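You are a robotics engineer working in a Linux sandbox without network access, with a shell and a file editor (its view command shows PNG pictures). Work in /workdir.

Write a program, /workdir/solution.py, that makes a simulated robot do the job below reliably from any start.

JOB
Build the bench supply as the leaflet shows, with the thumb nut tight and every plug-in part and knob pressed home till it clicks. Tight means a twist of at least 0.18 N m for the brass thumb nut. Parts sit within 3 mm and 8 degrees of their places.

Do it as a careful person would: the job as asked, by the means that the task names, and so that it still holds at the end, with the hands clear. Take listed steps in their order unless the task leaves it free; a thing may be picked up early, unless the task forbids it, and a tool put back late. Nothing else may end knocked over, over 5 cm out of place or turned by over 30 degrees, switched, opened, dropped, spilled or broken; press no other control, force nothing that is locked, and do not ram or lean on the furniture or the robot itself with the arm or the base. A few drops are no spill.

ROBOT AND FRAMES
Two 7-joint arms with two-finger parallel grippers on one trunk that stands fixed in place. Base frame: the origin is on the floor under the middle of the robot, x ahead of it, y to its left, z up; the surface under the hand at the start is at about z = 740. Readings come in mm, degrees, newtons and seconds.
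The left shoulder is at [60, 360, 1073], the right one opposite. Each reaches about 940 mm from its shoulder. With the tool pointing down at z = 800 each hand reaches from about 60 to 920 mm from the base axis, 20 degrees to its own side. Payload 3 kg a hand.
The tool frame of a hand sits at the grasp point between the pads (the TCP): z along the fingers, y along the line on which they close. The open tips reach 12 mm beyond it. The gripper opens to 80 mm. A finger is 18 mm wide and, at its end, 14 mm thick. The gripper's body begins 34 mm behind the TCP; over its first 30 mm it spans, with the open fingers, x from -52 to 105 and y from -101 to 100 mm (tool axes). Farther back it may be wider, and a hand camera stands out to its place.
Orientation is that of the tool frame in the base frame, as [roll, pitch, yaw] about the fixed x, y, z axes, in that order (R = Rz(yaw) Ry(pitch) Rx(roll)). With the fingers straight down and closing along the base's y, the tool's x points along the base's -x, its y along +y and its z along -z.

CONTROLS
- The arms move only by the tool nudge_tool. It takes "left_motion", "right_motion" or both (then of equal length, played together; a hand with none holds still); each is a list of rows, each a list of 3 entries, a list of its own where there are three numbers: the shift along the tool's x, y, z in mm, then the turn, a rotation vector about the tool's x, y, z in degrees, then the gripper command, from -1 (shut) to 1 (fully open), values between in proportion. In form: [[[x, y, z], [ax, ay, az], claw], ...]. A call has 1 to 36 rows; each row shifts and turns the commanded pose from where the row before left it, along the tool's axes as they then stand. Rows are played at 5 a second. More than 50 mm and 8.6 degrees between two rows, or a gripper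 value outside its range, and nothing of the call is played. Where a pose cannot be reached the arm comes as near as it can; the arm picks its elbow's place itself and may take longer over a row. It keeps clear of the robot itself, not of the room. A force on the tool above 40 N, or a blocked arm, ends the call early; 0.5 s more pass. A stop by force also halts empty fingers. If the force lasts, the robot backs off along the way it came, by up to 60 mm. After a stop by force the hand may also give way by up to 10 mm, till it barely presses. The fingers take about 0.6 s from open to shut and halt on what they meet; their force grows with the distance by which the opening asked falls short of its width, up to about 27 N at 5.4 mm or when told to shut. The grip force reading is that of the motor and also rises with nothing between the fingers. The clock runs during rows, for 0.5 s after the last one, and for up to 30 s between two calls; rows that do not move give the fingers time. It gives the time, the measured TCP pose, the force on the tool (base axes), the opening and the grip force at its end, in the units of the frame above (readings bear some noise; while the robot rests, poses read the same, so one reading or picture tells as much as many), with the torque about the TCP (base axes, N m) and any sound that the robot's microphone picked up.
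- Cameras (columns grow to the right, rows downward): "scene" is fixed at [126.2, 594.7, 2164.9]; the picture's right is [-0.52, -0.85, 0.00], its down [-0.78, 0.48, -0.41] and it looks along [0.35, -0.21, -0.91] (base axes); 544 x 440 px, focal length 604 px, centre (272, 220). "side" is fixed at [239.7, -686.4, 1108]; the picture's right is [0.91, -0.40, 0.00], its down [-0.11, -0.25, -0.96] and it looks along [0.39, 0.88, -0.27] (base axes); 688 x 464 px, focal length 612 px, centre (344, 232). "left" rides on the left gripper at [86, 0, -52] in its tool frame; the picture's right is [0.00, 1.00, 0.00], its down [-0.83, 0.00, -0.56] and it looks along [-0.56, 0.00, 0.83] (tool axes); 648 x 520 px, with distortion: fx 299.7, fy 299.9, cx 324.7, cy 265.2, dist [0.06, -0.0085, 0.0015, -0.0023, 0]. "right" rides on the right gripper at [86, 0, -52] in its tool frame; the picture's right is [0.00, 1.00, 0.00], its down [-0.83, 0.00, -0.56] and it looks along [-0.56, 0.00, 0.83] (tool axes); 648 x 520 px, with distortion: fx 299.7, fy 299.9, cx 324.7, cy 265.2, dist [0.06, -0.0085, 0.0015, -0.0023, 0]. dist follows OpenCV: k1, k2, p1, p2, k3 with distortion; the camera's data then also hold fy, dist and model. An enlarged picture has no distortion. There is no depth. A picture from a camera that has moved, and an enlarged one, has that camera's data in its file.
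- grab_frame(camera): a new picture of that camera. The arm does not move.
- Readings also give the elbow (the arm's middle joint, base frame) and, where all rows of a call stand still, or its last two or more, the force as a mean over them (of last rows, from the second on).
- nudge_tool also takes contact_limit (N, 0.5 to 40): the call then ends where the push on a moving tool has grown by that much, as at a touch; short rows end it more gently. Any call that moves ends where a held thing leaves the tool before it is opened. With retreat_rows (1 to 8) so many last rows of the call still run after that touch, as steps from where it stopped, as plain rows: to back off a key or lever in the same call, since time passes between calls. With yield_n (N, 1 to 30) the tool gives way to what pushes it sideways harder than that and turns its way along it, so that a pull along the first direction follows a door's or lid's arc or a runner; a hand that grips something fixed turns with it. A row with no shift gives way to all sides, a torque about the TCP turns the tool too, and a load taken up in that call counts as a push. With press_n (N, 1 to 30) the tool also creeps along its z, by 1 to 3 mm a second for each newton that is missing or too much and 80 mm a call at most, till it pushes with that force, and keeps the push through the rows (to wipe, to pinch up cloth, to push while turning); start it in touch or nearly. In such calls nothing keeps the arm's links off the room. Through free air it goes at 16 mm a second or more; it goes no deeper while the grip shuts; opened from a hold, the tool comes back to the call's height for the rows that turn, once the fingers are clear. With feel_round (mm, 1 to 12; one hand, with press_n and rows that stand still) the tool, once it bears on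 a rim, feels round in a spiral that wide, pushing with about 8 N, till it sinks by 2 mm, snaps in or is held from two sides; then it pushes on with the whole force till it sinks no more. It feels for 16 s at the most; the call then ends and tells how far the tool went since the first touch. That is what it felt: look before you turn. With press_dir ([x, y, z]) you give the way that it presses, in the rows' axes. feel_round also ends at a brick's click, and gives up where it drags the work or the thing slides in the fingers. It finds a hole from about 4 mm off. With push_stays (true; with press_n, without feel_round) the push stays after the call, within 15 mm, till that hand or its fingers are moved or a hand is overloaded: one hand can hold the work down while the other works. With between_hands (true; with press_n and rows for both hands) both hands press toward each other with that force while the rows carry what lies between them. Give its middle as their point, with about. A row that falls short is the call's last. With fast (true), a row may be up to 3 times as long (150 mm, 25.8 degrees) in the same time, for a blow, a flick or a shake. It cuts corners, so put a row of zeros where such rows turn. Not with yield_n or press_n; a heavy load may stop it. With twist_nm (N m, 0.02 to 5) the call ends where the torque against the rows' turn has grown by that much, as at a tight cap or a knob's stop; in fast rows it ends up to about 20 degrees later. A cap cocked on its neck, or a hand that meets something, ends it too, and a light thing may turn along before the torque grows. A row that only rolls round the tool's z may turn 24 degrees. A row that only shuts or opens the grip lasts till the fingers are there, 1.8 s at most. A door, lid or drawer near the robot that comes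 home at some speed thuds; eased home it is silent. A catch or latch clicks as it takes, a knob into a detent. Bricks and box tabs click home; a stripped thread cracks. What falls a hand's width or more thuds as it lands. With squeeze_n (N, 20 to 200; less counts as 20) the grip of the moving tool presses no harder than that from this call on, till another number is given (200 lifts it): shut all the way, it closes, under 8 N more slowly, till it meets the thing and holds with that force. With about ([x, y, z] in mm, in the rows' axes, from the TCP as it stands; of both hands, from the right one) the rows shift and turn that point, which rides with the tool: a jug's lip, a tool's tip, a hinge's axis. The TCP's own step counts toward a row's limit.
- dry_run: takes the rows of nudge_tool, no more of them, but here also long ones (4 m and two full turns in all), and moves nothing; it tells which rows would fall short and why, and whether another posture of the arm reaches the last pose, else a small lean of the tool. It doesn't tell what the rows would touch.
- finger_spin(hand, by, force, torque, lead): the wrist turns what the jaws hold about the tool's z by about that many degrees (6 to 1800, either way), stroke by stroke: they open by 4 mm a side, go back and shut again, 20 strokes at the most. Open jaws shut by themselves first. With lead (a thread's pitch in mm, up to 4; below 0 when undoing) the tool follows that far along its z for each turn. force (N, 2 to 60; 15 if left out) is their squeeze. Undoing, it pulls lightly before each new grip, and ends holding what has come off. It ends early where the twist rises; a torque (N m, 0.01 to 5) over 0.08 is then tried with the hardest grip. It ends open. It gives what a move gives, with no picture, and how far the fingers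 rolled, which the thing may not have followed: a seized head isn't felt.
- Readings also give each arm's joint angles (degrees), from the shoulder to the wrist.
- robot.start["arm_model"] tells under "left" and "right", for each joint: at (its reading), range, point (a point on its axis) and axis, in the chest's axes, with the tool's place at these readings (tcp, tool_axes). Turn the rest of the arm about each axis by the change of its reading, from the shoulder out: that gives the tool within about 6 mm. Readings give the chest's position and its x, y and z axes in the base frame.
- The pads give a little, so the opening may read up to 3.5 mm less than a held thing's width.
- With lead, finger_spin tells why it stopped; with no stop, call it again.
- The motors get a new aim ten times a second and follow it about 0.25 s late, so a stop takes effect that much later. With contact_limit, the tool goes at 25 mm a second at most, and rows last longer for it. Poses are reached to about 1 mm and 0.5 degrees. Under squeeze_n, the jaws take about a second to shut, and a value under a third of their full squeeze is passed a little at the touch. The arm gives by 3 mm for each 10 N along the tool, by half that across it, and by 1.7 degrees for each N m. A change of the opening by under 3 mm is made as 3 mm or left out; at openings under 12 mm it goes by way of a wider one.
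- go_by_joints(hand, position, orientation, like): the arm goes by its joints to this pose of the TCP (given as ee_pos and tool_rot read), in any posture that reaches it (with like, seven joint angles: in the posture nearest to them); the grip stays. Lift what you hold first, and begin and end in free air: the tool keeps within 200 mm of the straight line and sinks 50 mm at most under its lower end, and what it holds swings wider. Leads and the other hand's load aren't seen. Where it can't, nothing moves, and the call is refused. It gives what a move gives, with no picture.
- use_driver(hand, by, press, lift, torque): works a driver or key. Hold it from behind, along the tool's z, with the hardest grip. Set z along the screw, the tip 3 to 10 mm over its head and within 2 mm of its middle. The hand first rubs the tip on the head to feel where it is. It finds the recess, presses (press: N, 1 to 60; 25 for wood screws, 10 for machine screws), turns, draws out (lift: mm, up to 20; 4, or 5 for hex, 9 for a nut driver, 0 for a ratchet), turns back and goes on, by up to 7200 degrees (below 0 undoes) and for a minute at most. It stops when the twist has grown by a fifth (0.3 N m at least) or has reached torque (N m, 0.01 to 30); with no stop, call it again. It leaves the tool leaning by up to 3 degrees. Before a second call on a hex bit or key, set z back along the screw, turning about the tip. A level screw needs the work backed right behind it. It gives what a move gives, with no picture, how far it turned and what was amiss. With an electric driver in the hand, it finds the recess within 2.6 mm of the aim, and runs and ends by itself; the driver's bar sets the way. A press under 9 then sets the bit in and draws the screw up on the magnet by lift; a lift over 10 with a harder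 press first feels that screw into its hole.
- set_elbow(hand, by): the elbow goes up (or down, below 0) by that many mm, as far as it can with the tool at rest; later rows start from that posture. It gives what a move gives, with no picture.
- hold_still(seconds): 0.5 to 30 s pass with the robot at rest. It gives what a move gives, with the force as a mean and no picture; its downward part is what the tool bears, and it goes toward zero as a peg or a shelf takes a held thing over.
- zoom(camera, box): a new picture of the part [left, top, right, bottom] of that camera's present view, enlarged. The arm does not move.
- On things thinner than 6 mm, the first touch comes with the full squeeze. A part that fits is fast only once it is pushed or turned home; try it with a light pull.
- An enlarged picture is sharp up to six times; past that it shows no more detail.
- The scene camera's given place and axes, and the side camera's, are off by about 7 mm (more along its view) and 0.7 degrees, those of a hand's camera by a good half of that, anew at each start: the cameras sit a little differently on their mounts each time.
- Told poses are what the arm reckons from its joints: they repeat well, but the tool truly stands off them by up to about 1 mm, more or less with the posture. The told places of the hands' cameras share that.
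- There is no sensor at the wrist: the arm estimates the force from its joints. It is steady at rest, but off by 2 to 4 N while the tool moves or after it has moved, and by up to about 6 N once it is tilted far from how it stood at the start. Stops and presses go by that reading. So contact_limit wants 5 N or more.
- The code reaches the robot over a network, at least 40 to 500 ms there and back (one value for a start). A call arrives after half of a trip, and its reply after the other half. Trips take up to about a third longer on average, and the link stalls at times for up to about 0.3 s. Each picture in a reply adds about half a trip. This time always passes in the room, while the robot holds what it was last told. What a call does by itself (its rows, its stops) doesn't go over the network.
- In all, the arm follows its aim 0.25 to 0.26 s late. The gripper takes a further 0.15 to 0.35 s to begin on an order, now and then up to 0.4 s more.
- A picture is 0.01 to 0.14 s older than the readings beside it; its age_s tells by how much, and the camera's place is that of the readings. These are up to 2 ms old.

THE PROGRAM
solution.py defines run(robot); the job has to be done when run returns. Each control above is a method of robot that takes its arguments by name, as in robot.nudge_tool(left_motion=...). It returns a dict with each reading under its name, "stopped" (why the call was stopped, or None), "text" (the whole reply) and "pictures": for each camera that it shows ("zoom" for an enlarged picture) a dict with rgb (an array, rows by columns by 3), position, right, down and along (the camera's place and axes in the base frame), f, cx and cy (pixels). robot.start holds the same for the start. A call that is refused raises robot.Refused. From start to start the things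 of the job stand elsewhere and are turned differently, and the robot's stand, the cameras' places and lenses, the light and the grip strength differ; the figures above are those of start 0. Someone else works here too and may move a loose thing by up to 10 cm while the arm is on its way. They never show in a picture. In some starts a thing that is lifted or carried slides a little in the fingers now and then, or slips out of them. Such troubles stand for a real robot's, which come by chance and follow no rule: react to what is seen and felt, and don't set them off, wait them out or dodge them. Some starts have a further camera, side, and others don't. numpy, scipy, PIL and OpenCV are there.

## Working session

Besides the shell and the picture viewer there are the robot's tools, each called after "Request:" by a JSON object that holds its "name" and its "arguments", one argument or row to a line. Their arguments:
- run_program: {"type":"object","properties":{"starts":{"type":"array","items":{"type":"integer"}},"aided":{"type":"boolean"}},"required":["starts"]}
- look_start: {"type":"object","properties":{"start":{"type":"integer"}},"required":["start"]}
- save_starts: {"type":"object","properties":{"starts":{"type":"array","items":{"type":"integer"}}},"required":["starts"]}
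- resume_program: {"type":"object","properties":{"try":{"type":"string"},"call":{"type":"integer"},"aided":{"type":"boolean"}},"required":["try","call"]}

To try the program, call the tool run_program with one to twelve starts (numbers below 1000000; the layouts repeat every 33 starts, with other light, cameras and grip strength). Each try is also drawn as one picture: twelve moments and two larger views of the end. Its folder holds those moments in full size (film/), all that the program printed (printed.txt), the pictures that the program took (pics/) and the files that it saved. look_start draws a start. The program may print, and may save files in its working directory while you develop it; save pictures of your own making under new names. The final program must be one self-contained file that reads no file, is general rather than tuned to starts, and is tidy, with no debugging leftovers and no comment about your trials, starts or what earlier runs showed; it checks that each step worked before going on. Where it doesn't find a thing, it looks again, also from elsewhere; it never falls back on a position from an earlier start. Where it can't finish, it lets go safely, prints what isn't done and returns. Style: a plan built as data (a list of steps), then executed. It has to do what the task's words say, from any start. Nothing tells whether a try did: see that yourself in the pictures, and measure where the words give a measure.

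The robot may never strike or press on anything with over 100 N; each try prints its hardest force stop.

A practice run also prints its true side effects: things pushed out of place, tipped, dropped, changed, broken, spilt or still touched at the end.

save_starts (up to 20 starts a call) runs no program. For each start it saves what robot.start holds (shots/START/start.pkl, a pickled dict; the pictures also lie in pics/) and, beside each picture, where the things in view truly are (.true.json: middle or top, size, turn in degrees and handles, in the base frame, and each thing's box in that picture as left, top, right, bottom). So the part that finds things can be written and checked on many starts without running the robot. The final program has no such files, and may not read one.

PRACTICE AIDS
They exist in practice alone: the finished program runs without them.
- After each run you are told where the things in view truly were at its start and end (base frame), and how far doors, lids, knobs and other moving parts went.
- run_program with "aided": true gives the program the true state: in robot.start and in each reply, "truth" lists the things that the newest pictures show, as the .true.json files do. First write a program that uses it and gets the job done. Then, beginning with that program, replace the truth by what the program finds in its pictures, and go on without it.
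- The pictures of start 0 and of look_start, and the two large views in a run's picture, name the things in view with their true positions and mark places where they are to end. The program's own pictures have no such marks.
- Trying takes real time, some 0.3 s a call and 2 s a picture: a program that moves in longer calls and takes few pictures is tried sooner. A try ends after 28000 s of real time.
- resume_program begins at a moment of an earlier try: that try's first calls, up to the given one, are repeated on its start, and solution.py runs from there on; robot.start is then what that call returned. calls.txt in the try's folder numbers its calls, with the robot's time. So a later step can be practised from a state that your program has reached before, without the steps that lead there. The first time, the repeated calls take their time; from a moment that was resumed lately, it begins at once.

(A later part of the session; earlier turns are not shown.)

```bash
cd /workdir; cat src/k_look.py src/l_job.py
```

```text
# ---------------------------------------------------------------- keeping track of things

SURVEY = {'left': [(-200, 0), (-200, 220), (-200, 400), (0, 400), (0, 250), (0, 30)],
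          'right': [(-200, -430), (-200, -200), (-30, -250), (-30, -430)]}


def settled(kind, views, pose, ground):
    """A part's pose, laid flat if it all but lies flat on level ground."""
    if kind is RING and pose[2, 2] < 0:
        pose = pose @ turn(X, 180)
    ups = [sign * pose[:3, k] for k in range(3) for sign in (-1, 1)]
    if kind.round:
        ups = [pose[:3, 2], -pose[:3, 2], unit(Z - pose[2, 2] * pose[:3, 2])]
    up = max(ups, key=lambda up: up[2])
    flat = ground.drop(kind, np.array([frame((swing(up, Z) @ pose)[:3, :3], pose[:3, 3])]))[0]
    if angle(up, Z) > 8 or abs(flat[2, 3] - pose[2, 3]) > 3 or np.ptp(ground.under(carry(flat, 0.6 * kind.rim))) > 1:
        return pose
    return refine(kind.shape, views, flat, (2, 2, 0.3, 0.3, 0.3, 4), (1.5, 1, 0.7))[0]


class Lookout:
    """Keeps what is known of the bench true to what the hands' cameras show."""

    def __init__(self, bench, left, right):
        self.bench, self.left, self.right, self.mirages = bench, left, right, []

    def overlook(self, arm, x, y, height=345):
        """A whole picture from high above a place."""
        pose = pointing(0, 15)
        pose[:3, 3] = [x, y, self.bench.table + height] - carry(pose, arm.camera.mount[:3, 3])
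        arm.travel(pose)
        return arm.look()

    def sight_hand(self, arm):
        """Pictures of a hand's fingers, which give its camera's place roughly."""
        views = []
        for opening in (60, 14):
            arm.open(opening)
            views.append(arm.look(arm.pose[:3, 3], 40))
            views[-1].unhide()
        sight_fingers(views[0])
        return views

    def calibrate(self, arm, finger_views, yaws):
        """Fits a hand's camera to pictures of the board from all round."""
        bench, views = self.bench, []
        for yaw in yaws:
            pose = arm.vantage(bench.board[:3, 3], 290, 34, [yaw, yaw - 15, yaw + 15])
            if pose is not None:
                arm.travel(pose)
                views.append(bench.mask(arm.look(bench.board[:3, 3], 175), fittings=False))
        board, support = calibrate(finger_views, views, bench.board)
        if support < 0.55:
            raise Trouble(f'the {arm.side} camera does not make out the board')
        return board

    def set_up(self):
        """Finds the board, the mat and the leaflet, calibrates both cameras and finds the parts."""
        bench, left, right = self.bench, self.left, self.right
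        right.park()
        views = [self.overlook(left, 440, y) for y in (480, 270, 60)]
        left.camera.tint = views[1].bench_tint()
        fingers = self.sight_hand(left)
        bench.board, support = find_board(views, bench.table + 28)
        if support < 0.4:
            raise Trouble('the board is not in sight')
        bench.board = self.calibrate(left, fingers, (0, 80, 170, -80))
        for view in views:
            bench.mask(view).hide(BOARD.solids[:2], bench.board, 2)
        bench.mat = find_mat(views, bench.board)[0]
        left.park()
        right.camera.tint = self.overlook(right, 440, -100).bench_tint()
        self.calibrate(right, self.sight_hand(right), (10, 50, 90, 130))
        views = self.survey()
        for view in views:
            view.hide(BOARD.solids[:2], bench.board, 2)
        bench.mat = find_mat(views, bench.board)[0]
        leaflet, support = find_leaflet(views, bench.mat)
        bench.leaflet = leaflet if support > 0.35 else bench.mat @ LEAFLET_ON_MAT
        self.identify(views)

    def survey(self, offset=(0, 0), height=345):
        """Pictures of the whole bench."""
        views = []
        for arm in (self.right, self.left):
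            arm.other.park()
            for spot in SURVEY[arm.side]:
                with suppress(Trouble):
                    views.append(self.overlook(arm, *(self.bench.mat[:2, 3] + spot + offset), height))
        return views

    def identify(self, views, corners=None, on_board=False):
        """Looks through pictures for the parts whose places are not known."""
        bench = self.bench
        lost = [part for part in bench.parts if part.pose is None and part not in (self.left.load, self.right.load)]
        for view in views:
            bench.mask(view).keep(TABLE_TOP, bench.mat)
            if not on_board:
                view.hide(BOARD.solids[:2], bench.board)
        if corners is None:
            corners = bench.mat[:2, 3] - [360, 590], bench.mat[:2, 3] + [340, 570]
        kinds = [part.kind for part in lost]
        for sighting in find_parts(kinds, views, corners, bench.ground(), self.mirages):
            next(part for part in lost if part.kind is sighting.kind and part.pose is None).pose = sighting.pose

    def search_near(self, point):
        """Looks round a place for parts that are lost."""
        arm = self.nearest(point)
        arm.other.park()
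        views = []
        for aside in (-35, 35):
            pose = arm.vantage(point, 290, 15, arm.bearing(point) + np.array([aside, 0, -aside]))
            if pose is not None:
                arm.travel(pose)
                views.append(arm.look(point, 190))
        self.identify(views, (point[:2] - 170, point[:2] + 170), on_board=True)

    def nearest(self, point):
        return min((self.left, self.right), key=lambda arm: np.linalg.norm(point - arm.linkage.points[0]))

    def examine(self, part, views):
        """Fits a loose part to the last of some close pictures, and to all if it has not moved.

        Gives the pictures that still hold."""
        bench, point = self.bench, part.pose[:3, 3]
        views, ground = [bench.mask(view, part, point) for view in views], bench.ground()
        sighting = search_part(part.kind, views[-1:], point, ground, part.pose)
        moved = np.linalg.norm(sighting.pose[:3, 3] - point) > 5
        if sighting.firmness < (1.15 if moved else 0.92 if part.setbacks < 2 else 0.75):
            part.pose = None
            self.mirages += [(part.kind, point)] * (part.setbacks > 0)
            self.search_near(point)
            raise Trouble(f'the {part.kind.name} is not where it was seen')
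        if moved or len(views) == 1:
            views = views[-1:]
        else:
            sighting = search_part(part.kind, views, point, ground, sighting.pose)
        part.pose = settled(part.kind, views, sighting.pose, ground)
        return views

    def inspect(self, arm, part, yaw):
        """A close picture of a loose part, from aside of a given heading."""
        point = part.pose[:3, 3]
        pose = arm.vantage(point, 170, 25, [*(yaw + np.array([60, -60, 30, -30, 0])), arm.bearing(point)])
        if pose is None:
            return []
        arm.travel(pose)
        return [arm.look(point, part.kind.radius + 30)]

    def gauge(self, arm, spread, view=None):
        """Measures how a hand holds its part, and looks more widely if it has slid."""
        kind, guess = arm.load.kind, arm.pose @ arm.hold
        views = [self.bench.mask(view or arm.look(guess[:3, 3], kind.radius + 15), at=guess[:3, 3])]
        sighting = search_held(kind, views, guess, arm.pose, spread)
        if sighting.support < 0.85:
            wider = search_held(kind, views, guess, arm.pose, (6, 1, 6, 8, 25, 8))
            sighting = wider if wider.support > sighting.support + 0.08 else sighting
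        arm.hold, arm.unsure = inverse(arm.pose) @ sighting.pose, sighting.support < 0.6
        if arm.unsure:
            raise Trouble('it is not in the fingers as it should be')

    def check_board(self, view):
        """Fits the board to a close picture of the left hand; looks for it anew if it has moved."""
        pose, support = refine(BOARD, [self.past_load(view)], self.bench.board, (2, 2, 1.5, 0.3, 0.3, 0.6),
                               (2.5, 1.5, 0.9, 0.6, 0.4))
        if support < 0.6:
            self.find_board_again()
            raise Trouble('the board has moved')
        self.bench.move_board(pose)

    def past_load(self, view):
        """A picture of the left hand, masked for a look at the board."""
        self.bench.mask(view, fittings=False)
        if self.left.load:
            view.hide(self.left.load.kind.shape.solids, view.tool @ self.left.hold, 1.5)
        return view

    def find_board_again(self):
        bench = self.bench
        self.left.rise(60)
        view = self.overlook(self.left, *(bench.board[:2, 3] - [130, 0]))
        view.unhide()
        pose, support = find_board([view], bench.board[2, 3])
        if support > 0.4:
            bench.move_board(pose)
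            bench.move_board(refine(BOARD, [self.past_load(view)], pose, (3, 3, 0.5, 0.2, 0.2, 1))[0])

    def is_home(self, part, seat):
        """Whether a picture of the left hand shows a part at its seat. Notes where it is."""
        view = self.bench.mask(self.left.look(seat[:3, 3], part.kind.radius + 20), part, seat[:3, 3])
        part.pose, support = refine(part.kind.shape, [view], seat, (1, 1, 2, 2, 2, 2), (2.5, 1.5, 1, 0.7))
        return support > 0.5 and gap(part.pose, seat)[0] < 2.5 and angle(part.pose[:3, 2], Z) < 7


# ---------------------------------------------------------------- doing the job

class Job:
    """Carries out the steps of a plan."""

    def __init__(self, robot, plan):
        readings, self.bench = dict(robot.start), Bench([step.kind for step in plan])
        self.left, self.right = (Arm(robot, side, readings, self.bench) for side in ('left', 'right'))
        self.left.other, self.right.other = self.right, self.left
        self.lookout = Lookout(self.bench, self.left, self.right)

    def planner(self, step, part):
        return Planner(self.left, self.right, step, step.seat(self.bench.board), self.bench.obstacles(part))

    def holder(self):
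        return self.left if self.left.load else self.right if self.right.load else None

    def set_up(self):
        for _ in range(3):
            try:
                return self.lookout.set_up()
            except Trouble as trouble:
                print(f'Setting up: {trouble}')
                self.recover()
        raise Missing('the bench cannot be made out')

    def choose(self, kind):
        """A loose part of a kind, the handiest one; it is looked for if none is known."""
        for offset, height in (((0, 0), 345), ((40, -60), 280), ((-40, 40), 280), (None, None)):
            parts = [part for part in self.bench.placed() if part.kind is kind and not part.seated]
            if parts:
                return min(parts, key=lambda part: (part.setbacks, np.linalg.norm(part.pose[:2, 3] - STAGE)))
            if offset:
                self.lookout.identify(self.lookout.survey(offset, height), on_board=any(offset))
        raise Missing(f'no {kind.name} is to be seen')

    def carry_out(self, step):
        """Brings a part home, by whatever move comes next from where it is."""
        for _ in range(24):
            arm, part = self.holder(), None
            try:
                part = arm.load if arm else self.choose(step.kind)
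                planner = self.planner(step, part)
                if arm is None:
                    self.pick(part, planner)
                elif arm.unsure:
                    self.lookout.search_near(self.let_go(arm, planner))
                elif arm is self.left and planner.fit(grasp_held(arm)):
                    return self.fit(step, planner)
                elif arm is self.right and planner.offer(grasp_held(arm)):
                    self.hand_over(planner)
                else:
                    self.put_down(arm, planner)
            except Trouble as trouble:
                print(f'{step.kind.name}: {trouble}')
                if part:
                    part.setbacks += 1
                self.recover()
        raise Missing('too many tries')

    def recover(self):
        """Gets the hands clear, and looks for a part that has left one."""
        for arm in (self.left, self.right):
            with suppress(Trouble):
                arm.play(arm.still(2))
                point = arm.pose[:3, 3]
                lost = arm.load and arm.opening < 3
                if lost:
                    arm.load, arm.unsure = None, False
                if self.bench.obstacles().room(arm.pose, arm.boxes(), 15) < 15:
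                    arm.rise(50)
                if lost:
                    self.lookout.search_near(np.r_[point[:2], self.bench.table + 15])

    def finish(self, step):
        """Lets go of what is still held in a step, and takes the hands out of the way."""
        arm = self.holder()
        with suppress(Trouble):
            if arm:
                self.let_go(arm, self.planner(step, arm.load))
        for arm in (self.left, self.right):
            with suppress(Trouble):
                arm.park()

    def pick(self, part, planner):
        """Looks at a loose part from close by and takes it, or else pulls it into the open."""
        lookout, ground = self.lookout, self.bench.ground()
        choice = planner.pick(part.pose, ground)
        arm = choice.arm if choice else lookout.nearest(part.pose[:3, 3])
        arm.other.park()
        views = lookout.inspect(arm, part, heading(choice.tool) + 180 if choice else arm.bearing(part.pose[:3, 3]))
        for again in range(4):
            if views:
                views = lookout.examine(part, views[-2:])
            choice = planner.pick(part.pose, ground)
            if not choice:
                return self.drag(part, planner)
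            hover = choice.tool @ shift(0, 0, -HOVER)
            if again and choice.arm is arm and max(gap(arm.pose, hover)) < 20:
                break
            arm = choice.arm
            arm.other.park()
            arm.open(choice.grasp.width + SLACK + 10)
            arm.travel(hover)
            views.append(arm.look(part.pose[:3, 3], part.kind.radius + 25))
        self.take(arm, choice.tool, choice.grasp.width)
        arm.load, arm.hold, part.pose = part, inverse(arm.pose) @ part.pose, None
        self.bench.snags = self.bench.snags[:0]
        arm.rise(HOVER)
        lookout.gauge(arm, (2, 0.4, 2, 1, 6, 1) if choice.grasp.entry != 'other' else (3, 1, 3, 12, 12, 8))

    def drag(self, part, planner):
        choice = planner.drag(part.pose, self.bench.ground(self.bench.placed(part)))
        self.bench.snags = self.bench.snags[:0]
        if not choice:
            raise Trouble('there is no way to take it')
        arm = choice.arm
        arm.other.park()
        arm.shut()
        arm.travel(choice.tool @ shift(0, 0, -HOVER))
        arm.follow([choice.tool @ shift(0, 0, -15)])
        arm.touch(shift(0, 0, -3) @ choice.tool, 6)
        start = arm.pose
        arm.press(7, rows=rows_through(start, [shift(choice.pull) @ start], arm.claw, (4, 2)))
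        part.pose = shift((arm.pose - start)[:3, 3]) @ part.pose
        arm.back_off(HOVER)

    def take(self, arm, tool, width):
        """Moves a hand along its fingers to a pose, and shuts it on something of a given width."""
        arm.open(width + SLACK)
        arm.line_up(tool @ shift(0, 0, -24), tool[:3, 2], 0.6)
        try:
            if arm.touch(tool) > 2.5:
                if not arm.other.load:
                    tips = [(0, side * (arm.opening / 2 + 7), TIP) for side in (-1, 1)]
                    self.bench.snags = np.vstack([self.bench.snags, carry(arm.pose, tips)])
                raise Trouble('the fingers met something')
            arm.shut()
            if not max(3, 0.7 * width - 4) < arm.opening < width + 3:
                raise Trouble(f'the jaws shut to {arm.opening:.0f} mm instead of {width:.0f} mm')
        except Trouble:
            arm.open(width + SLACK)
            arm.back_off(HOVER)
            raise

    def hand_over(self, planner):
        """Passes the part from the right hand to the left one, which takes it from its top."""
        left, right = self.left, self.right
        offer = planner.offer(grasp_held(right))
        left.park()
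        right.travel(offer.giver)
        self.lookout.gauge(right, (2, 0.4, 2, 1, 6, 1))
        offer = planner.offer(grasp_held(right))
        if not offer:
            raise Trouble('it has moved in the fingers')
        right.travel(offer.giver)
        left.open(offer.grasp.width + SLACK)
        left.travel(offer.tool @ shift(0, 0, -HOVER))
        guess = right.pose @ right.hold
        view = self.bench.mask(left.look(guess[:3, 3], planner.kind.radius + 12), at=guess[:3, 3])
        view.hide(finger_solids(right.opening), right.pose, 1.5)
        seen = search_held(planner.kind, [view], guess, left.pose, [1.5] * 6)
        if seen.support < 0.6 or gap(seen.pose, guess)[0] > 3:
            raise Trouble('it has moved in the fingers')
        self.take(left, seen.pose @ offer.grasp.pose, offer.grasp.width)
        left.load, left.hold, right.load = right.load, inverse(left.pose) @ seen.pose, None
        right.open(right.opening + SLACK + 2)
        right.back_off(HOVER)
        right.park()
        self.lookout.gauge(left, (1.5, 0.4, 1.5, 1, 3, 1))

    def put_down(self, arm, planner):
        """Sets the part down where it can be taken better."""
        choice = planner.put_down(arm, grasp_held(arm), self.bench.ground())
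        if not choice:
            return self.lookout.search_near(self.let_go(arm, planner))
        arm.other.park()
        arm.travel(shift(0, 0, 30) @ choice.tool)
        arm.touch(choice.tool, 6)
        part = arm.load
        part.pose = arm.pose @ arm.hold
        arm.release(arm.opening + SLACK + 2)

    def let_go(self, arm, planner):
        """Lowers what a hand holds onto a free spot by touch, and gives that spot."""
        spot = next(planner.free_spots(self.bench.ground()))
        tool = shift(spot + (TIP + 2) * Z) @ pointing(0)
        arm.other.park()
        arm.travel(shift(0, 0, 2 * planner.kind.radius + 20) @ tool)
        arm.touch(tool, 6)
        arm.release(arm.opening + 20)
        return spot + 15 * Z

    def fit(self, step, planner):
        """Lines the part up over its place, puts it home and checks that it is there."""
        left, bench, lookout, part = self.left, self.bench, self.lookout, self.left.load
        self.right.park()
        choice = planner.fit(grasp_held(left))
        way = inverse(step.seat(bench.board)) @ choice.tool @ left.hold
        for height in (max(step.travel + 12, 65), step.travel + 12):
            aim = shift(0, 0, height) @ step.seat(bench.board) @ way @ inverse(left.hold)
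            if height > step.travel + 12 or gap(left.pose, aim)[0] > 70:
                left.travel(aim)
            else:
                left.follow([aim], contact_limit=10)
            view = left.look()
            lookout.gauge(left, (1.5, 0.3, 1.5, 0.7, 3, 0.7), view)
            lookout.check_board(view)
            seat = step.seat(bench.board) @ way
            home = seat @ inverse(left.hold)
            if max(gap(home, choice.tool)) > 5 or not planner.fit(grasp_held(left)):
                raise Trouble('it has moved in the fingers')
        left.line_up(shift(0, 0, step.travel + 2.5) @ home, -Z, 0.25)
        left.clicked = False
        if left.touch(home, 7) > step.travel - 1 and not left.clicked:
            left.press(12, 1, feel_round=3)
        getattr(self, step.action)(step, seat, choice.grasp.width + SLACK)
        if not lookout.is_home(part, seat) and not (step.action == 'press' and left.clicked):
            raise Trouble('it is not at its place')
        part.pose, part.seated = seat, True

    def height_over(self, seat):
        """How far the part in the left hand is from its seat."""
        return gap(self.left.pose @ self.left.hold, seat)[0]

    def lay(self, step, seat, opening):
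        if self.height_over(seat) > 1.5:
            self.left.press(8, 1)
        if self.height_over(seat) > 3:
            self.withdraw(step)
        self.left.release(opening)

    def press(self, step, seat, opening):
        """Presses the part in with the grip, and then with the fingertips, till it clicks."""
        left, part = self.left, self.left.load
        for force in (22, 30):
            if not left.clicked:
                left.press(force, 2)
        if not left.clicked:
            self.lookout.gauge(left, (1.5, 0.3, 3, 0.7, 4, 0.7))
            if self.height_over(seat) > step.travel - 0.8:
                self.withdraw(step)
        left.release(opening)
        if not left.clicked:
            part.pose = seat
            top = on_fingertips(left.pose, carry(seat, Z * step.kind.height / 2))
            left.shut()
            left.follow([shift(0, 0, step.travel + 8) @ top])
            left.touch(top)
            left.press(30, 2)
            if not left.clicked:
                left.touch(shift(0, 0, -14) @ left.pose, 34)
            left.rise(HOVER)
            if not left.clicked:
                raise Trouble('it does not click')

    def screw(self, step, seat, opening):
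        """Spins the nut down its bolt till the twist has risen well past what is asked."""
        left, part = self.left, self.left.load
        left.press(6, 1)
        if self.height_over(seat) > step.travel - 2:
            self.withdraw(step)
        home, start, turned = seat @ inverse(left.hold), left.pose[2, 3], 0
        left.load, part.pose = None, seat
        for _ in range(6):
            reply = left.call('finger_spin', hand='left', by=1800, force=15, torque=0.28, lead=PITCH)
            turned += reply['fingers rolled']
            if reply['stopped']:
                break
            height = max(start - PITCH * turned / 360, home[2, 3])
            left.line_up(frame((swing(left.pose[:3, 2], -Z) @ left.pose)[:3, :3], [*home[:2, 3], height]), -Z, 0.5)
        left.release(max(opening, left.opening))
        if 'torque asked' not in str(reply['stopped']):
            raise Trouble('it does not get tight')

    def withdraw(self, step):
        self.left.rise(step.travel + 10)
        raise Trouble('it does not enter')


def run(robot):
    job, left_to_do = Job(robot, PLAN), list(PLAN)
    try:
        job.set_up()
        while left_to_do:
            job.carry_out(left_to_do[0])
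            left_to_do.pop(0)
    except Missing as reason:
        print(f'Stopped, as {reason}. Not done:', ', '.join(step.kind.name for step in left_to_do))
    job.finish((left_to_do or PLAN)[0])
```

```bash
cd /workdir; cat src/b_shape.py src/c_things.py; cat dev/hook.py
```

```text
# ---------------------------------------------------------------- shapes

@dataclass
class Solid:
    """A convex piece of a shape. Its paint names a colour of PAINTS, if it has a telling one."""
    corners: np.ndarray
    paint: str = None
    bevel: float = 0.0
    outlined: bool = True

    def moved(self, pose):
        return Solid(carry(pose, self.corners), self.paint, self.bevel, self.outlined)


def cuboid(size, at=(0, 0, 0), paint=None, **more):
    signs = np.array(list(itertools.product((-0.5, 0.5), repeat=3)))
    return Solid(signs * size + at, paint, **more)


def lathed(profile, paint=None, at=(0, 0, 0), sides=28, **more):
    """A solid of revolution about z, from (radius, height) pairs."""
    around = np.arange(sides) * 2 * np.pi / sides
    rings = [np.c_[r * np.cos(around), r * np.sin(around), np.full(sides, z)] for r, z in profile]
    return Solid(np.vstack(rings) + at, paint, **more)


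def drum(radius, low, high, paint=None, **more):
    return lathed([(radius, low), (radius, high)], paint, **more)


def spread(amounts):
    """Deals samples out to items by their amounts: each sample's item and its place in 0..1."""
    ends = np.cumsum(amounts)
    marks = np.arange(0.5, ends[-1])
    item = np.searchsorted(ends, marks)
    return item, (ends[item] - marks) / np.asarray(amounts)[item]


def rescaled(weights, total):
    return total * weights / weights.sum()


def draw(weights, count):
    return spread(rescaled(weights, count))[0]


def directions_all_round(count):
    index = np.arange(count) + 0.5
    height, around = 1 - 2 * index / count, index * 2.399963
    return np.c_[np.sqrt(1 - height ** 2) * np.cos(around), np.sqrt(1 - height ** 2) * np.sin(around), height]


DIRECTIONS = directions_all_round(240)


class Shape:
    """Convex solids, sampled along their edges and over their faces."""

    def __init__(self, solids, edge_step=2.0, face_step=3.0):
        self.solids = solids
        self.corners = np.vstack([solid.corners for solid in solids])
        self.middle = (self.corners.min(0) + self.corners.max(0)) / 2
        self.size = np.ptp(self.corners, axis=0)
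        hulls = [ConvexHull(solid.corners) for solid in solids]
        self.planes = [np.unique(hull.equations.round(4), axis=0) for hull in hulls]
        edges, faces = [], []
        for number, (solid, hull) in enumerate(zip(solids, hulls)):
            samples = self.sample_faces(solid, hull, face_step)
            faces.append(samples[self.exposed(samples[:, :3], number)])
            if solid.outlined:
                samples = self.sample_edges(solid, hull, edge_step)
                samples = samples[self.exposed(samples[:, :3], number)]
                samples[:, :3] -= 0.29 * solid.bevel * (samples[:, 6:9] + samples[:, 9:12])
                edges.append(samples)
        self.edge, self.along, self.left, self.right = np.split(np.vstack(edges).astype(np.float32), 4, axis=1)
        self.crease = (self.left * self.right).sum(1) < 0.8
        faces = np.vstack(faces).astype(np.float32)
        self.face, self.normal, self.paint = faces[:, :3], faces[:, 3:6], faces[:, 6].astype(int)
        self.surface = np.vstack([self.face[self.normal[:, 2] > -0.99], self.edge])
        self.main_paint = np.bincount(self.paint).argmax()
        self.patch, self.aspects = face_step ** 2, {}

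    @staticmethod
    def sample_faces(solid, hull, step):
        a, b, c = hull.points[hull.simplices].transpose(1, 0, 2)
        item, place = spread(np.linalg.norm(np.cross(b - a, c - a), axis=1) / 2 / step ** 2)
        out, across = np.sqrt(place)[:, None], (np.arange(len(item)) * 0.618034 % 1)[:, None]
        points = a[item] + out * ((b - a)[item] + across * (c - b)[item])
        paint = list(PAINTS).index(solid.paint) if solid.paint else len(PAINTS)
        return np.c_[points, hull.equations[item, :3], np.full(len(item), paint)]

    @staticmethod
    def sample_edges(solid, hull, step):
        normals = hull.equations[:, :3]
        lines = np.array([np.r_[hull.points[np.delete(simplex, k)].ravel(), normals[i], normals[j]]
                          for i, simplex in enumerate(hull.simplices)
                          for k, j in enumerate(hull.neighbors[i])
                          if j > i and normals[i] @ normals[j] < 0.9999])
        run = lines[:, 3:6] - lines[:, :3]
        item, place = spread(np.linalg.norm(run, axis=1) / step)
        return np.c_[lines[item, :3] + place[:, None] * run[item], unit(run)[item], lines[item, 6:]]

    def exposed(self, points, own):
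        outside = np.ones(len(points), bool)
        for number, planes in enumerate(self.planes):
            if number != own:
                outside &= (points @ planes[:, :3].T + planes[:, 3]).max(1) > 0.02
        return outside

    def unblocked(self, points, eye):
        """Which points the shape itself does not hide from an eye."""
        free = np.ones(len(points), bool)
        for planes in self.planes:
            start = points @ planes[:, :3].T + planes[:, 3]
            rate = planes[:, :3] @ eye + planes[:, 3] - start
            crossing = -start / np.where(abs(rate) < 1e-9, 1e-9, rate)
            enter = np.where(rate <= -1e-9, crossing, 0).max(1).clip(0)
            leave = np.where(rate > -1e-9, crossing, 1).min(1)
            free &= (leave - enter) * np.linalg.norm(eye - points, axis=1) < 1.0
        return free

    def edges_from(self, eye, wanted=None):
        """The edge samples that show from an eye, and which of them lie on the outline."""
        sight = unit(eye - self.edge)
        left, right = (sight * self.left).sum(1), (sight * self.right).sum(1)
        outline = (left > 0) != (right > 0)
        shown = np.flatnonzero(outline | self.crease & (left > 0))
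        if wanted:
            shown = shown[wanted(self.edge[shown])]
        shown = shown[self.unblocked(self.edge[shown], eye)]
        return shown, outline[shown]

    def aspect(self, number):
        """As seen from one of DIRECTIONS: samples of the edges and of the faces that show, points
        just outside the outline, and a measure of how much shows."""
        if number not in self.aspects:
            toward = DIRECTIONS[number]
            eye = self.middle + toward * 4 * self.size.max()
            shown, outline = self.edges_from(eye)
            edges = shown[draw(1 + outline, 90)] if len(shown) else np.zeros(90, int)
            area = (unit(eye - self.face) * self.normal).sum(1).clip(0)
            facing = draw(area, 420)
            faces = facing[self.unblocked(self.face[facing], eye)]
            plane = swing(Z, toward)[:3, :2]
            flat = (self.corners - self.middle) @ plane
            ring = ConvexHull(flat).vertices
            side, place = spread(rescaled(np.linalg.norm(flat[ring] - flat[np.roll(ring, 1)], axis=1), 40))
            start, end = np.roll(ring, 1)[side], ring[side]
            outward = unit(flat[end] - flat[start])[:, ::-1] * [1, -1] @ plane.T
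            halo = self.corners[start] + place[:, None] * (self.corners[end] - self.corners[start]) + 3 * outward
            self.aspects[number] = (edges, faces[draw(np.ones(len(faces)), 140)], halo.astype(np.float32),
                                    np.sqrt(area.sum() * len(faces) / 420 * len(shown)) * self.patch)
        return self.aspects[number]


# ---------------------------------------------------------------- things

@dataclass
class Paint:
    """Ranges of hue, saturation and light (the bench has 1), and how unlike the bench it looks."""
    hue: tuple
    saturation: tuple
    light: tuple = (0, 99)
    contrast: float = 1.0


ANY_HUE = (-360, 360)
BENCH = Paint((195, 232), (0.22, 0.46), (0.5, 99))
PAINTS = {
    'red': Paint((-20, 9), (0.3, 2)),
    'orange': Paint((9, 31), (0.3, 2), (0.65, 99)),
    'copper': Paint((10, 36), (0.4, 2)),
    'yellow': Paint((33, 66), (0.3, 2)),
    'brass': Paint((30, 66), (0.3, 2)),
    'gold': Paint((-20, 70), (-1, 2), (0.7, 99), 0.5),
    'green': Paint((110, 165), (0.25, 2), (0.55, 99)),
    'blue': Paint((205, 245), (0.48, 2)),
    'black': Paint(ANY_HUE, (-1, 0.21), (0, 0.95), 0.7),
    'grey': Paint(ANY_HUE, (-1, 0.21), (0, 1.5), 0.7),
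    'silver': Paint(ANY_HUE, (-1, 0.21), (0.6, 99), 0.15),
    'white': Paint(ANY_HUE, (-1, 0.23), (1.1, 99), 0.4),
    'laminate': Paint((100, 175), (0.14, 2)),
    'paper': Paint(ANY_HUE, (-1, 0.22), (0.6, 99)),
}


def block(x, y, low, high, paint=None, at=(0, 0), **more):
    return cuboid((x, y, high - low), (*at, (low + high) / 2), paint, **more)


def ring_solids():
    arc = [(19.9 + 8.3 * np.sin(a), 8.3 * (1 - np.cos(a))) for a in np.radians([0, 22, 45, 68, 90])]
    return [lathed(arc + [(r, 28.3 - z) for r, z in arc], 'copper'), drum(28.3, 9, 19, 'yellow')]


def regulator_solids():
    fins = [block(1.4, 22, 2.5, 40, 'silver', (side * x, 0))
            for side in (-1, 1) for x in (7.3, 11.3, 15.3, 19.3)]
    return fins + [block(40, 22, 0, 2.5, 'silver'), block(38, 4.4, 2.5, 40, 'silver'),
                   block(10, 12, 9, 24.5, 'black')]


def fuse_solids(paint):
    blades = [block(0.9, 8, 0, 11.2, 'silver', (0, y)) for y in (-9, 9)]
    return blades + [block(9.2, 29.4, 11.2, 30.2, paint, bevel=0.8), block(10.4, 30.4, 30.2, 32.3, paint, bevel=0.6)]


def terminal_solids():
    holes = [block(4.4, 14.1, 12, 17, 'black', (x, 0)) for x in (-7, 0, 7)]
    screws = [drum(2.1, 22, 23.3, 'silver', at=(x, 0, 0), sides=12) for x in (-7, 0, 7)]
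    return [block(22.1, 14, 0, 23, 'green', bevel=0.8)] + holes + screws


def knob_solids(paint):
    return [drum(11, 0, 14.2, paint), lathed([(10.9, 14.2), (10.9, 17), (9.8, 18.2)], paint),
            drum(3.4, -0.05, 1, 'black')]


class Kind:
    """A sort of part. Its frame is at its middle, with z up as it sits on the board.

    turns is in how many ways it fits when turned about z. grips are where the jaws may take it:
    (direction in degrees from x, width, half the breadth of the face, its lowest and highest z)."""

    def __init__(self, name, solids, turns, grips):
        self.name, self.height = name, max(solid.corners[:, 2].max() for solid in solids)
        self.shape = Shape([solid.moved(shift(0, 0, -self.height / 2)) for solid in solids], 1, 2)
        self.round = turns > 4
        self.turns = np.array([turn(Z, 360 * k / turns) for k in range(turns)])
        self.grips = [(*grip[:3], grip[3] - self.height / 2, grip[4] - self.height / 2) for grip in grips]
        rim = self.shape.corners[ConvexHull(self.shape.corners).vertices]
        self.rim = np.vstack([rim[::len(rim) // 40 + 1], self.shape.edge[draw(np.ones(len(self.shape.edge)), 60)]])
        self.radius = np.linalg.norm(rim, axis=1).max()

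    def rests_on(self, rest):
        """Whether the part stays put when it is set down turned like this."""
        points = carry(rest, self.shape.surface)
        foot = points[points[:, 2] < points[:, 2].min() + 1.2]
        return np.ptp(foot[:, :2], axis=0).min() > 0.26 * np.ptp(points[:, 2])


def fuse(paint):
    return Kind(paint + ' fuse', fuse_solids(paint), 2, [(0, 10, 14, 12, 32), (90, 30, 4.4, 12, 32)])


def knob(paint):
    return Kind(paint + ' knob', knob_solids(paint), 24, [(0, 22, 2, 0, 17)])


RING = Kind('ring transformer', ring_solids(), 24, [(0, 56, 2, 6, 22)])
DISC = Kind('clamp disc', [drum(23.05, 0, 2.3, 'black'), drum(11.1, 2.3, 11.3, 'black'), drum(3.5, -0.05, 11.35)],
            24, [(0, 22, 2, 3, 11.3), (0, 46, 2, 0, 2.3)])
NUT = Kind('thumb nut', [drum(8, 0, 4.4, 'brass'), drum(13.3, 4.4, 15, 'brass'), drum(3.7, -0.05, 15.05)],
           24, [(0, 27.6, 2, 5, 15)])
FAN = Kind('fan', [block(17.7, 53.9, 0, 59.6, 'black'), block(17.5, 54.1, 59.6, 63.9, 'orange', bevel=0.8)],
           2, [(0, 18, 27, 0, 64), (90, 54, 9, 0, 64)])
REGULATOR = Kind('regulator', regulator_solids(), 2, [(0, 40, 11, 0, 40), (90, 22, 20, 0, 40)])
CAPACITOR = Kind('capacitor', [lathed([(10.2, 0), (11, 0.9), (11, 35.1), (10, 36.1)], 'blue'),
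                               drum(11.06, 27.05, 29.7, 'gold'), drum(7.9, 35, 36.15, 'silver')],
                 24, [(0, 22, 2, 1, 35)])
RECTIFIER = Kind('rectifier', [block(28.25, 28.25, 0, 16, 'silver', bevel=1), block(24.9, 24.9, 15, 16.2, 'grey'),
                               drum(4, 15, 16.3, 'silver')], 4, [(0, 28, 14, 0, 16)])
RELAY = Kind('relay', [block(20, 26, 0, 4.8, 'black', bevel=0.4), block(20, 26, 4.8, 33.9, 'orange', bevel=0.8)],
             2, [(0, 20, 13, 0, 34), (90, 26, 10, 0, 34)])
RED_FUSE, BLUE_FUSE, YELLOW_FUSE = fuse('red'), fuse('blue'), fuse('yellow')
TERMINAL = Kind('terminal', terminal_solids(), 2, [(0, 22, 7, 0, 23), (90, 14, 11, 0, 23)])
RED_KNOB, WHITE_KNOB = knob('red'), knob('white')


def walled(u, v, x, y, high, paint=None, wall=3.0):
    """A socket: four walls round a pocket."""
    return [solid for side in (-1, 1) for solid in (
        block(wall, y, 0, high, paint, (u + side * (x - wall) / 2, v)),
        block(x - 2 * wall, wall, 0, high, paint, (u, v + side * (y - wall) / 2)))]


def fittings():
    """What stands on the empty board; its frame has x to the right and y to the back."""
    solids = [lathed([(3, 13), (3, 50), (1.6, 52)], at=(-103, 60, 0)),
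              lathed([(7.8, 0), (7.8, 9.5), (5, 13)], 'black', at=(-103, 60, 0))]
    solids += walled(112, 60, 25, 61, 10, 'black') + walled(-118, -6, 35, 35, 5, 'paper')
    solids += [drum(14.5, 0, 7, at=(u, -2, 0)) for u in (-72, -32, 8, 48)]
    solids += [block(12.3, 37, 0, 13, 'black', (u, -64)) for u in (-122, -88, -54)]
    for regulator, relay, terminal, pot in ((-20, 87, -10, 80), (45, 125, 34, 122)):
        solids += walled(regulator, 60, 47, 29, 8, 'black') + walled(relay, -6, 27, 33, 8, 'black')
        solids += walled(terminal, -66, 29, 21, 8)
        solids += [block(14.8, 14.8, 0, 8.7, None, (pot, -66)),
                   lathed([(2.9, 8.7), (2.9, 17.5), (1.5, 21)], at=(pot, -66, 0))]
    return solids


FITTINGS = fittings()
BOARD = Shape([block(286, 196, -1.6, 0, 'laminate'), block(292, 202, -16, -1.6, outlined=False)] + FITTINGS, 3, 4)
STANDS = [block(37, 12.3, 0, 13, 'black', (-103, y)) for y in (204, 280, 356)]
MAT = Shape([block(300, 800, -12, 0, bevel=1.5)] + STANDS, 5, 4)
TABLE_TOP = block(740, 1157, -13, -12, at=(0, -11.5))
SILL = Shape([block(60, 1100, 85, 150, at=(368, 0))], 12, 16)
WALLS = (385, 605)
LEAFLET_ON_MAT = shift(241, -12, 121) @ turn(Y, 30)
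LEAFLET_FOOT = block(170, 426, -1, 1).moved(turn(Y, -30) @ shift(8, 0, -130))
LEAFLET = Shape([block(2, 424, -149, 149, 'paper')], 6, 8)


def finger_solids(opening):
    """The two pads and then the rest of the fingers, in the tool's frame."""
    def link(side, *sections):
        return np.array([(sign * x, side * (opening / 2 + y), z)
                         for x, near, far, z in sections for sign in (-1, 1) for y in (near, far)])
    pads = [Solid(link(side, (8.8, 0, 9, -5.8), (8.8, 0, 9, 9.4)), 'black') for side in (-1, 1)]
    return pads + [Solid(link(side, *sections), outlined=False) for side in (-1, 1) for sections in (
        [(8.6, 9, 14.5, -5.8), (8.6, 9, 13, 9.2)],
        [(8.6, 9, 15, -5.8), (10.5, 19, 27, -22)],
        [(10.5, 11, 27, -22), (10.5, 11, 27, -42)])]
# ======== dev hook
import pickle, time, io, base64, zlib, sys, traceback
np.set_printoptions(precision=1, suppress=True, linewidth=200)
class DEV: n=0; job=None; views=[]; t0=time.time(); last=None; verbose=False; pics=0; events=[]; truth={}
NAME={'ring transformer':'ring transformer','clamp disc':'clamp disc','brass thumb nut':'thumb nut','finned regulator':'regulator','fan cassette':'fan','blue capacitor':'capacitor','square rectifier':'rectifier','orange relay':'relay','red blade fuse':'red fuse','blue blade fuse':'blue fuse','yellow blade fuse':'yellow fuse'}
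LOG=open('log.txt','w')
_print=print
def log(*a): _print(f'[{DEV.n}]',*a,file=LOG,flush=True)
def say(*a): _print(f'[{DEV.n}]',*a); log(*a)
class Proxy:
    def __init__(s,robot,start): s.robot=robot; s.start=start; s.Refused=robot.Refused
    def __getattr__(s,name):
        f=getattr(s.robot,name)
        def g(**k):
            r=f(**k); DEV.n+=1
            if r.get('truth'): DEV.truth=r['truth']
            if name!='zoom':
                h=k.get('hand') or ('left' if 'left_motion' in k else 'right')
                o={a:(np.round(b,2).tolist() if a=='press_dir' else b) for a,b in k.items() if 'motion' not in a}
                extra=[l for l in r['text'].split('\n') if l.strip() and not l.startswith(('stopped','left_','right_','chest','t:','left joints','right joints'))]
                log(f"   {name} {h} n{len(k.get(h+'_motion',[]))} {o or ''} t{r['t']:.0f} p{np.array(r[h+'_ee_pos'])} r{np.array(r[h+'_tool_rot'])} F{np.array(r[h+'_wrist_force'])}{' M'+str(r[h+'_moment']) if name=='finger_spin' or 'twist_nm' in k else ''} o{r[h+'_opening']} g{r[h+'_grasp_force']}",r['stopped'] or '',' | '.join(extra))
            else: DEV.pics+=1
            return r
        return g
def overlay(v,items,g=0.7):
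    im=(255*(v.rgb/255.)**g).astype(np.uint8); im[v.free==0]=(im[v.free==0]*0.6).astype(np.uint8)
    for shape,pose,col in items:
        sh,_=shape.edges_from((inverse(pose)@v.pose)[:3,3]); P=carry(pose,shape.edge[sh]); P=P[carry(inverse(v.pose),P)[:,2]>10]
        for u in v.project(P):
            if abs(u).max()<5000: cv2.circle(im,tuple(np.int32((u+.5)*16-8)),14,col,-1,cv2.LINE_AA,4)
    return im
def snap(name,views,items):
    for i,v in enumerate(views): cv2.imwrite(f'o{DEV.n:04d}_{name.replace(" ","")}{i}.jpg',overlay(v,items)[:,:,::-1],[1,85])
def err(kind,pose,axes=None):
    c=[t for t in DEV.truth if NAME.get(t['name'])==kind.name]
    if not c: return ''
    t=min(c,key=lambda t:np.linalg.norm(pose[:3,3]-t['centre'])); e=pose[:3,3]-t['centre']
    if axes is not None: e=e@axes[:3,:3]
    return f"err{e} tilt {angle(pose[:3,2],Z):.1f}/{t['tilt']}"
_look=Arm.look
def look(self,*a,**k):
    v=_look(self,*a,**k); v.n=DEV.n; DEV.last=v
    DEV.views.append(dict(n=DEV.n,side=self.side,tool=v.tool,opening=v.opening,lens=v.lens,mount=self.camera.mount,tint=self.camera.tint,truth=DEV.truth,other=self.other.pose,other_opening=self.other.opening)); return v
Arm.look=look
def event(what,**k): DEV.events.append(dict(what=what,n=DEV.n,**k))
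_held=search_held
def search_held(kind,views,guess,tool,spread):
    t=time.time(); s=_held(kind,views,guess,tool,spread)
    d=step_of(inverse(frame(tool[:3,:3],guess[:3,3]))@s.pose@inverse(guess)@frame(tool[:3,:3],guess[:3,3]))
    log(f'held {kind.name} {s.quality:.2f}/{s.support:.2f} moved {d}',err(kind,s.pose,tool),f'{time.time()-t:.1f}s')
    event('held',kind=kind.name,views=[v.n for v in views],guess=guess,tool=tool,spread=spread,pose=s.pose,state=state())
    snap('held_'+kind.name,views,[(kind.shape,s.pose,(255,0,255))]); return s
_examine=Lookout.examine
_search=search_part
def search_part(kind,views,spot,ground,guess=None):
    s=_search(kind,views,spot,ground,guess)
    if guess is not None:
        log(f'part {kind.name} {s.quality:.2f}/{s.support:.2f} at {s.pose[:3,3]} moved {np.array(gap(guess,s.pose))}',err(kind,s.pose)); snap('part_'+kind.name,views[-1:],[(kind.shape,s.pose,(255,0,255))])
        event('part',kind=kind.name,views=[v.n for v in views],guess=guess,pose=s.pose,state=state())
    return s
def examine(self,part,views):
    r=_examine(self,part,views); log('  settled',part.pose[:3,3],err(part.kind,part.pose)); return r
Lookout.examine=examine
_find=find_parts
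def find_parts(kinds,views,corners,ground,mirages):
    t=time.time(); T=_find(kinds,views,corners,ground,mirages)
    log(f'find {len(T)}/{len(kinds)} {time.time()-t:.0f}s:','; '.join(f'{s.kind.name[:9]} {s.worth:.2f} {s.pose[:3,3].round()} t{angle(s.pose[:3,2],Z):.0f}' for s in T))
    event('find',kinds=[k.name for k in kinds],views=[v.n for v in views],corners=corners,state=state())
    snap('find',views,[(s.kind.shape,s.pose,(255,0,255)) for s in T]); return T
def wrap(obj,name,show):
    f=obj[name] if isinstance(obj,dict) else getattr(obj,name)
    def g(*a,**k):
        t=time.time(); r=f(*a,**k); log(name,show(r,*a,**k),f'{time.time()-t:.1f}s'); return r
    if isinstance(obj,dict): obj[name]=g
    else: setattr(obj,name,g)
def pz(p): return 'None' if p is None else f'{p[:3,3]} yaw {heading(p):.1f}'
for nm in ('calibrate','find_board','find_mat','find_leaflet'): wrap(globals(),nm,lambda r,*a:f'{pz(r[0])} {r[1]:.2f}')
wrap(globals(),'sight_fingers',lambda r,v:f'{r:.2f} {v.camera.mount[:3,3]}')
_cb=Lookout.check_board
def check_board(self,view):
    before=self.bench.board; st=state(); r=refine(BOARD,[self.past_load(view)],before,(2,2,1.5,.3,.3,.6),(2.5,1.5,.9,.6,.4))
    log('board',pz(r[0]),f'{r[1]:.2f}'); event('board',views=[view.n],pose=r[0],state=st)
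    if r[1]<0.75: snap('board',[view],[(BOARD,r[0],(255,0,255))])
    return _cb(self,view)
Lookout.check_board=check_board
_ih=Lookout.is_home
def is_home(self,part,seat):
    r=_ih(self,part,seat); s=refine(part.kind.shape,[self.bench.mask(DEV.last,part,seat[:3,3])],seat,(1,1,2,2,2,2),(2.5,1.5,1,.7))[1]
    log('home',part.kind.name,r,f'{s:.2f}',step_of(inverse(seat)@part.pose),err(part.kind,seat)); event('home',kind=part.kind.name,views=[DEV.n],seat=seat,state=state())
    snap('home_'+part.kind.name,[DEV.last],[(part.kind.shape,seat,(255,0,255))]); return r
Lookout.is_home=is_home
def ch(c): return 'NONE' if not c else f'{c.arm.side} {c.grasp.entry} w{c.grasp.width:.0f} lean{angle(c.tool[:3,2],-Z):.0f} c{c.cost:.1f} at {c.tool[:3,3]} g{c.grasp.pose[:3,3]}'
_pick=Planner.pick
def ppick(self,pose,ground,*a,**k):
    t=time.time(); c=_pick(self,pose,ground,*a,**k)
    if not a: log('plan pick',ch(c),f'{time.time()-t:.1f}s')
    return c
Planner.pick=ppick
wrap(Planner,'put_down',lambda r,*a:ch(r))
wrap(Planner,'drag',lambda r,*a:r and f'{r.arm.side} {r.pull} lean{angle(r.tool[:3,2],-Z):.0f}')
def state():
    j=DEV.job; b=j.bench
    return dict(board=b.board,mat=b.mat,leaflet=b.leaflet,parts=[{k:v for k,v in vars(p).items() if k!='kind'} for p in b.parts],
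      arms=[dict(mount=a.camera.mount,tint=a.camera.tint,claw=a.claw,hold=a.hold,unsure=a.unsure,load=b.parts.index(a.load) if a.load else None) for a in (j.left,j.right)],n=DEV.n,step=DEV.step,readings={k:v for k,v in j.left.readings.items() if k.startswith(('left_','right_'))})
STATES={}; DEV.step=0
def dump(): pickle.dump(dict(states=STATES,views=DEV.views,events=DEV.events,start=DEV.start),open('dev.pkl','wb'))
def stage(name):
    f=getattr(Job,name)
    def g(self,*a,**k):
        STATES[DEV.n]=state(); log('==',name,PLAN[DEV.step].kind.name if DEV.step<len(PLAN) else '',f'real {time.time()-DEV.t0:.0f}s'); return f(self,*a,**k)
    setattr(Job,name,g)
for nm in ('pick','hand_over','put_down','fit','recover','drag','let_go','finish'): stage(nm)
_co=Job.carry_out
def carry_out(self,step):
    DEV.step=[s is step for s in PLAN].index(True)
    if DEV.step<FIRST: return
    if DEV.step>=LAST: raise SystemExit
    try: return _co(self,step)
    finally: dump()
Job.carry_out=carry_out
_init=Job.__init__
def init(self,*a): _init(self,*a); DEV.job=self
Job.__init__=init
_run=run
FIRST,LAST,RESUME,RESUMES=0,99,None,[]
def print(*a): (say if str(a[0]).startswith('Stopped') else log)('!!',*a)
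FINAL=True
def final_look():
    j=DEV.job; b=j.bench; out=[]
    for yaw in (0,70):
        j.left.travel(j.left.vantage(b.board[:3,3],270,30,[yaw])); v=j.left.look(b.board[:3,3],165); out.append(v)
        cv2.imwrite(f'final{yaw}.jpg',(255*(v.rgb/255.)**.7).astype(np.uint8)[::-1,::-1,::-1])
    event('final',views=[v.n for v in out],state=state()); j.left.park()
def restore(self):
    j=DEV.job; b=j.bench; s=RESUME['state']; b.board,b.mat,b.leaflet=s['board'],s['mat'],s['leaflet']
    for p,d in zip(b.parts,s['parts']): vars(p).update(d)
    for a,d in zip((j.left,j.right),s['arms']):
        a.camera.mount,a.camera.tint,a.claw,a.hold=d['mount'],d['tint'],d['claw'],d['hold']; a.load=None if d['load'] is None else b.parts[d['load']]
        a.readings.update(s['readings']); a.unsure=d.get('unsure',False)
    j.left.play(j.left.still(1))
def run(robot):
    global FIRST,RESUME
    start=robot.start; DEV.now=start
    if start.get('t',1)>0:
        near=lambda r:sum(np.linalg.norm(np.subtract(r['state']['readings'][k],start[k])) for k in ('left_ee_pos','right_ee_pos')) if 'left_ee_pos' in start else 0
        RESUME=min(RESUMES,key=near)
    if RESUME:
        start=RESUME['start']; DEV.n=RESUME['state']['n']; FIRST=RESUME['state']['step']; Lookout.set_up=restore
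        for p in start['pictures'].values(): p['rgb']=np.zeros(p['shape'],np.uint8)
    DEV.start={**start,'pictures':{k:{**{a:b for a,b in p.items() if a!='rgb'},'shape':p['rgb'].shape} for k,p in start['pictures'].items()}}
    P=Proxy(robot,start)
    try:
        _run(P)
        if FINAL: final_look()
    except SystemExit: pass
    except Exception: say(traceback.format_exc()[-330:])
    finally: dump(); say(f'real {time.time()-DEV.t0:.0f}s, {DEV.pics} pictures')
```

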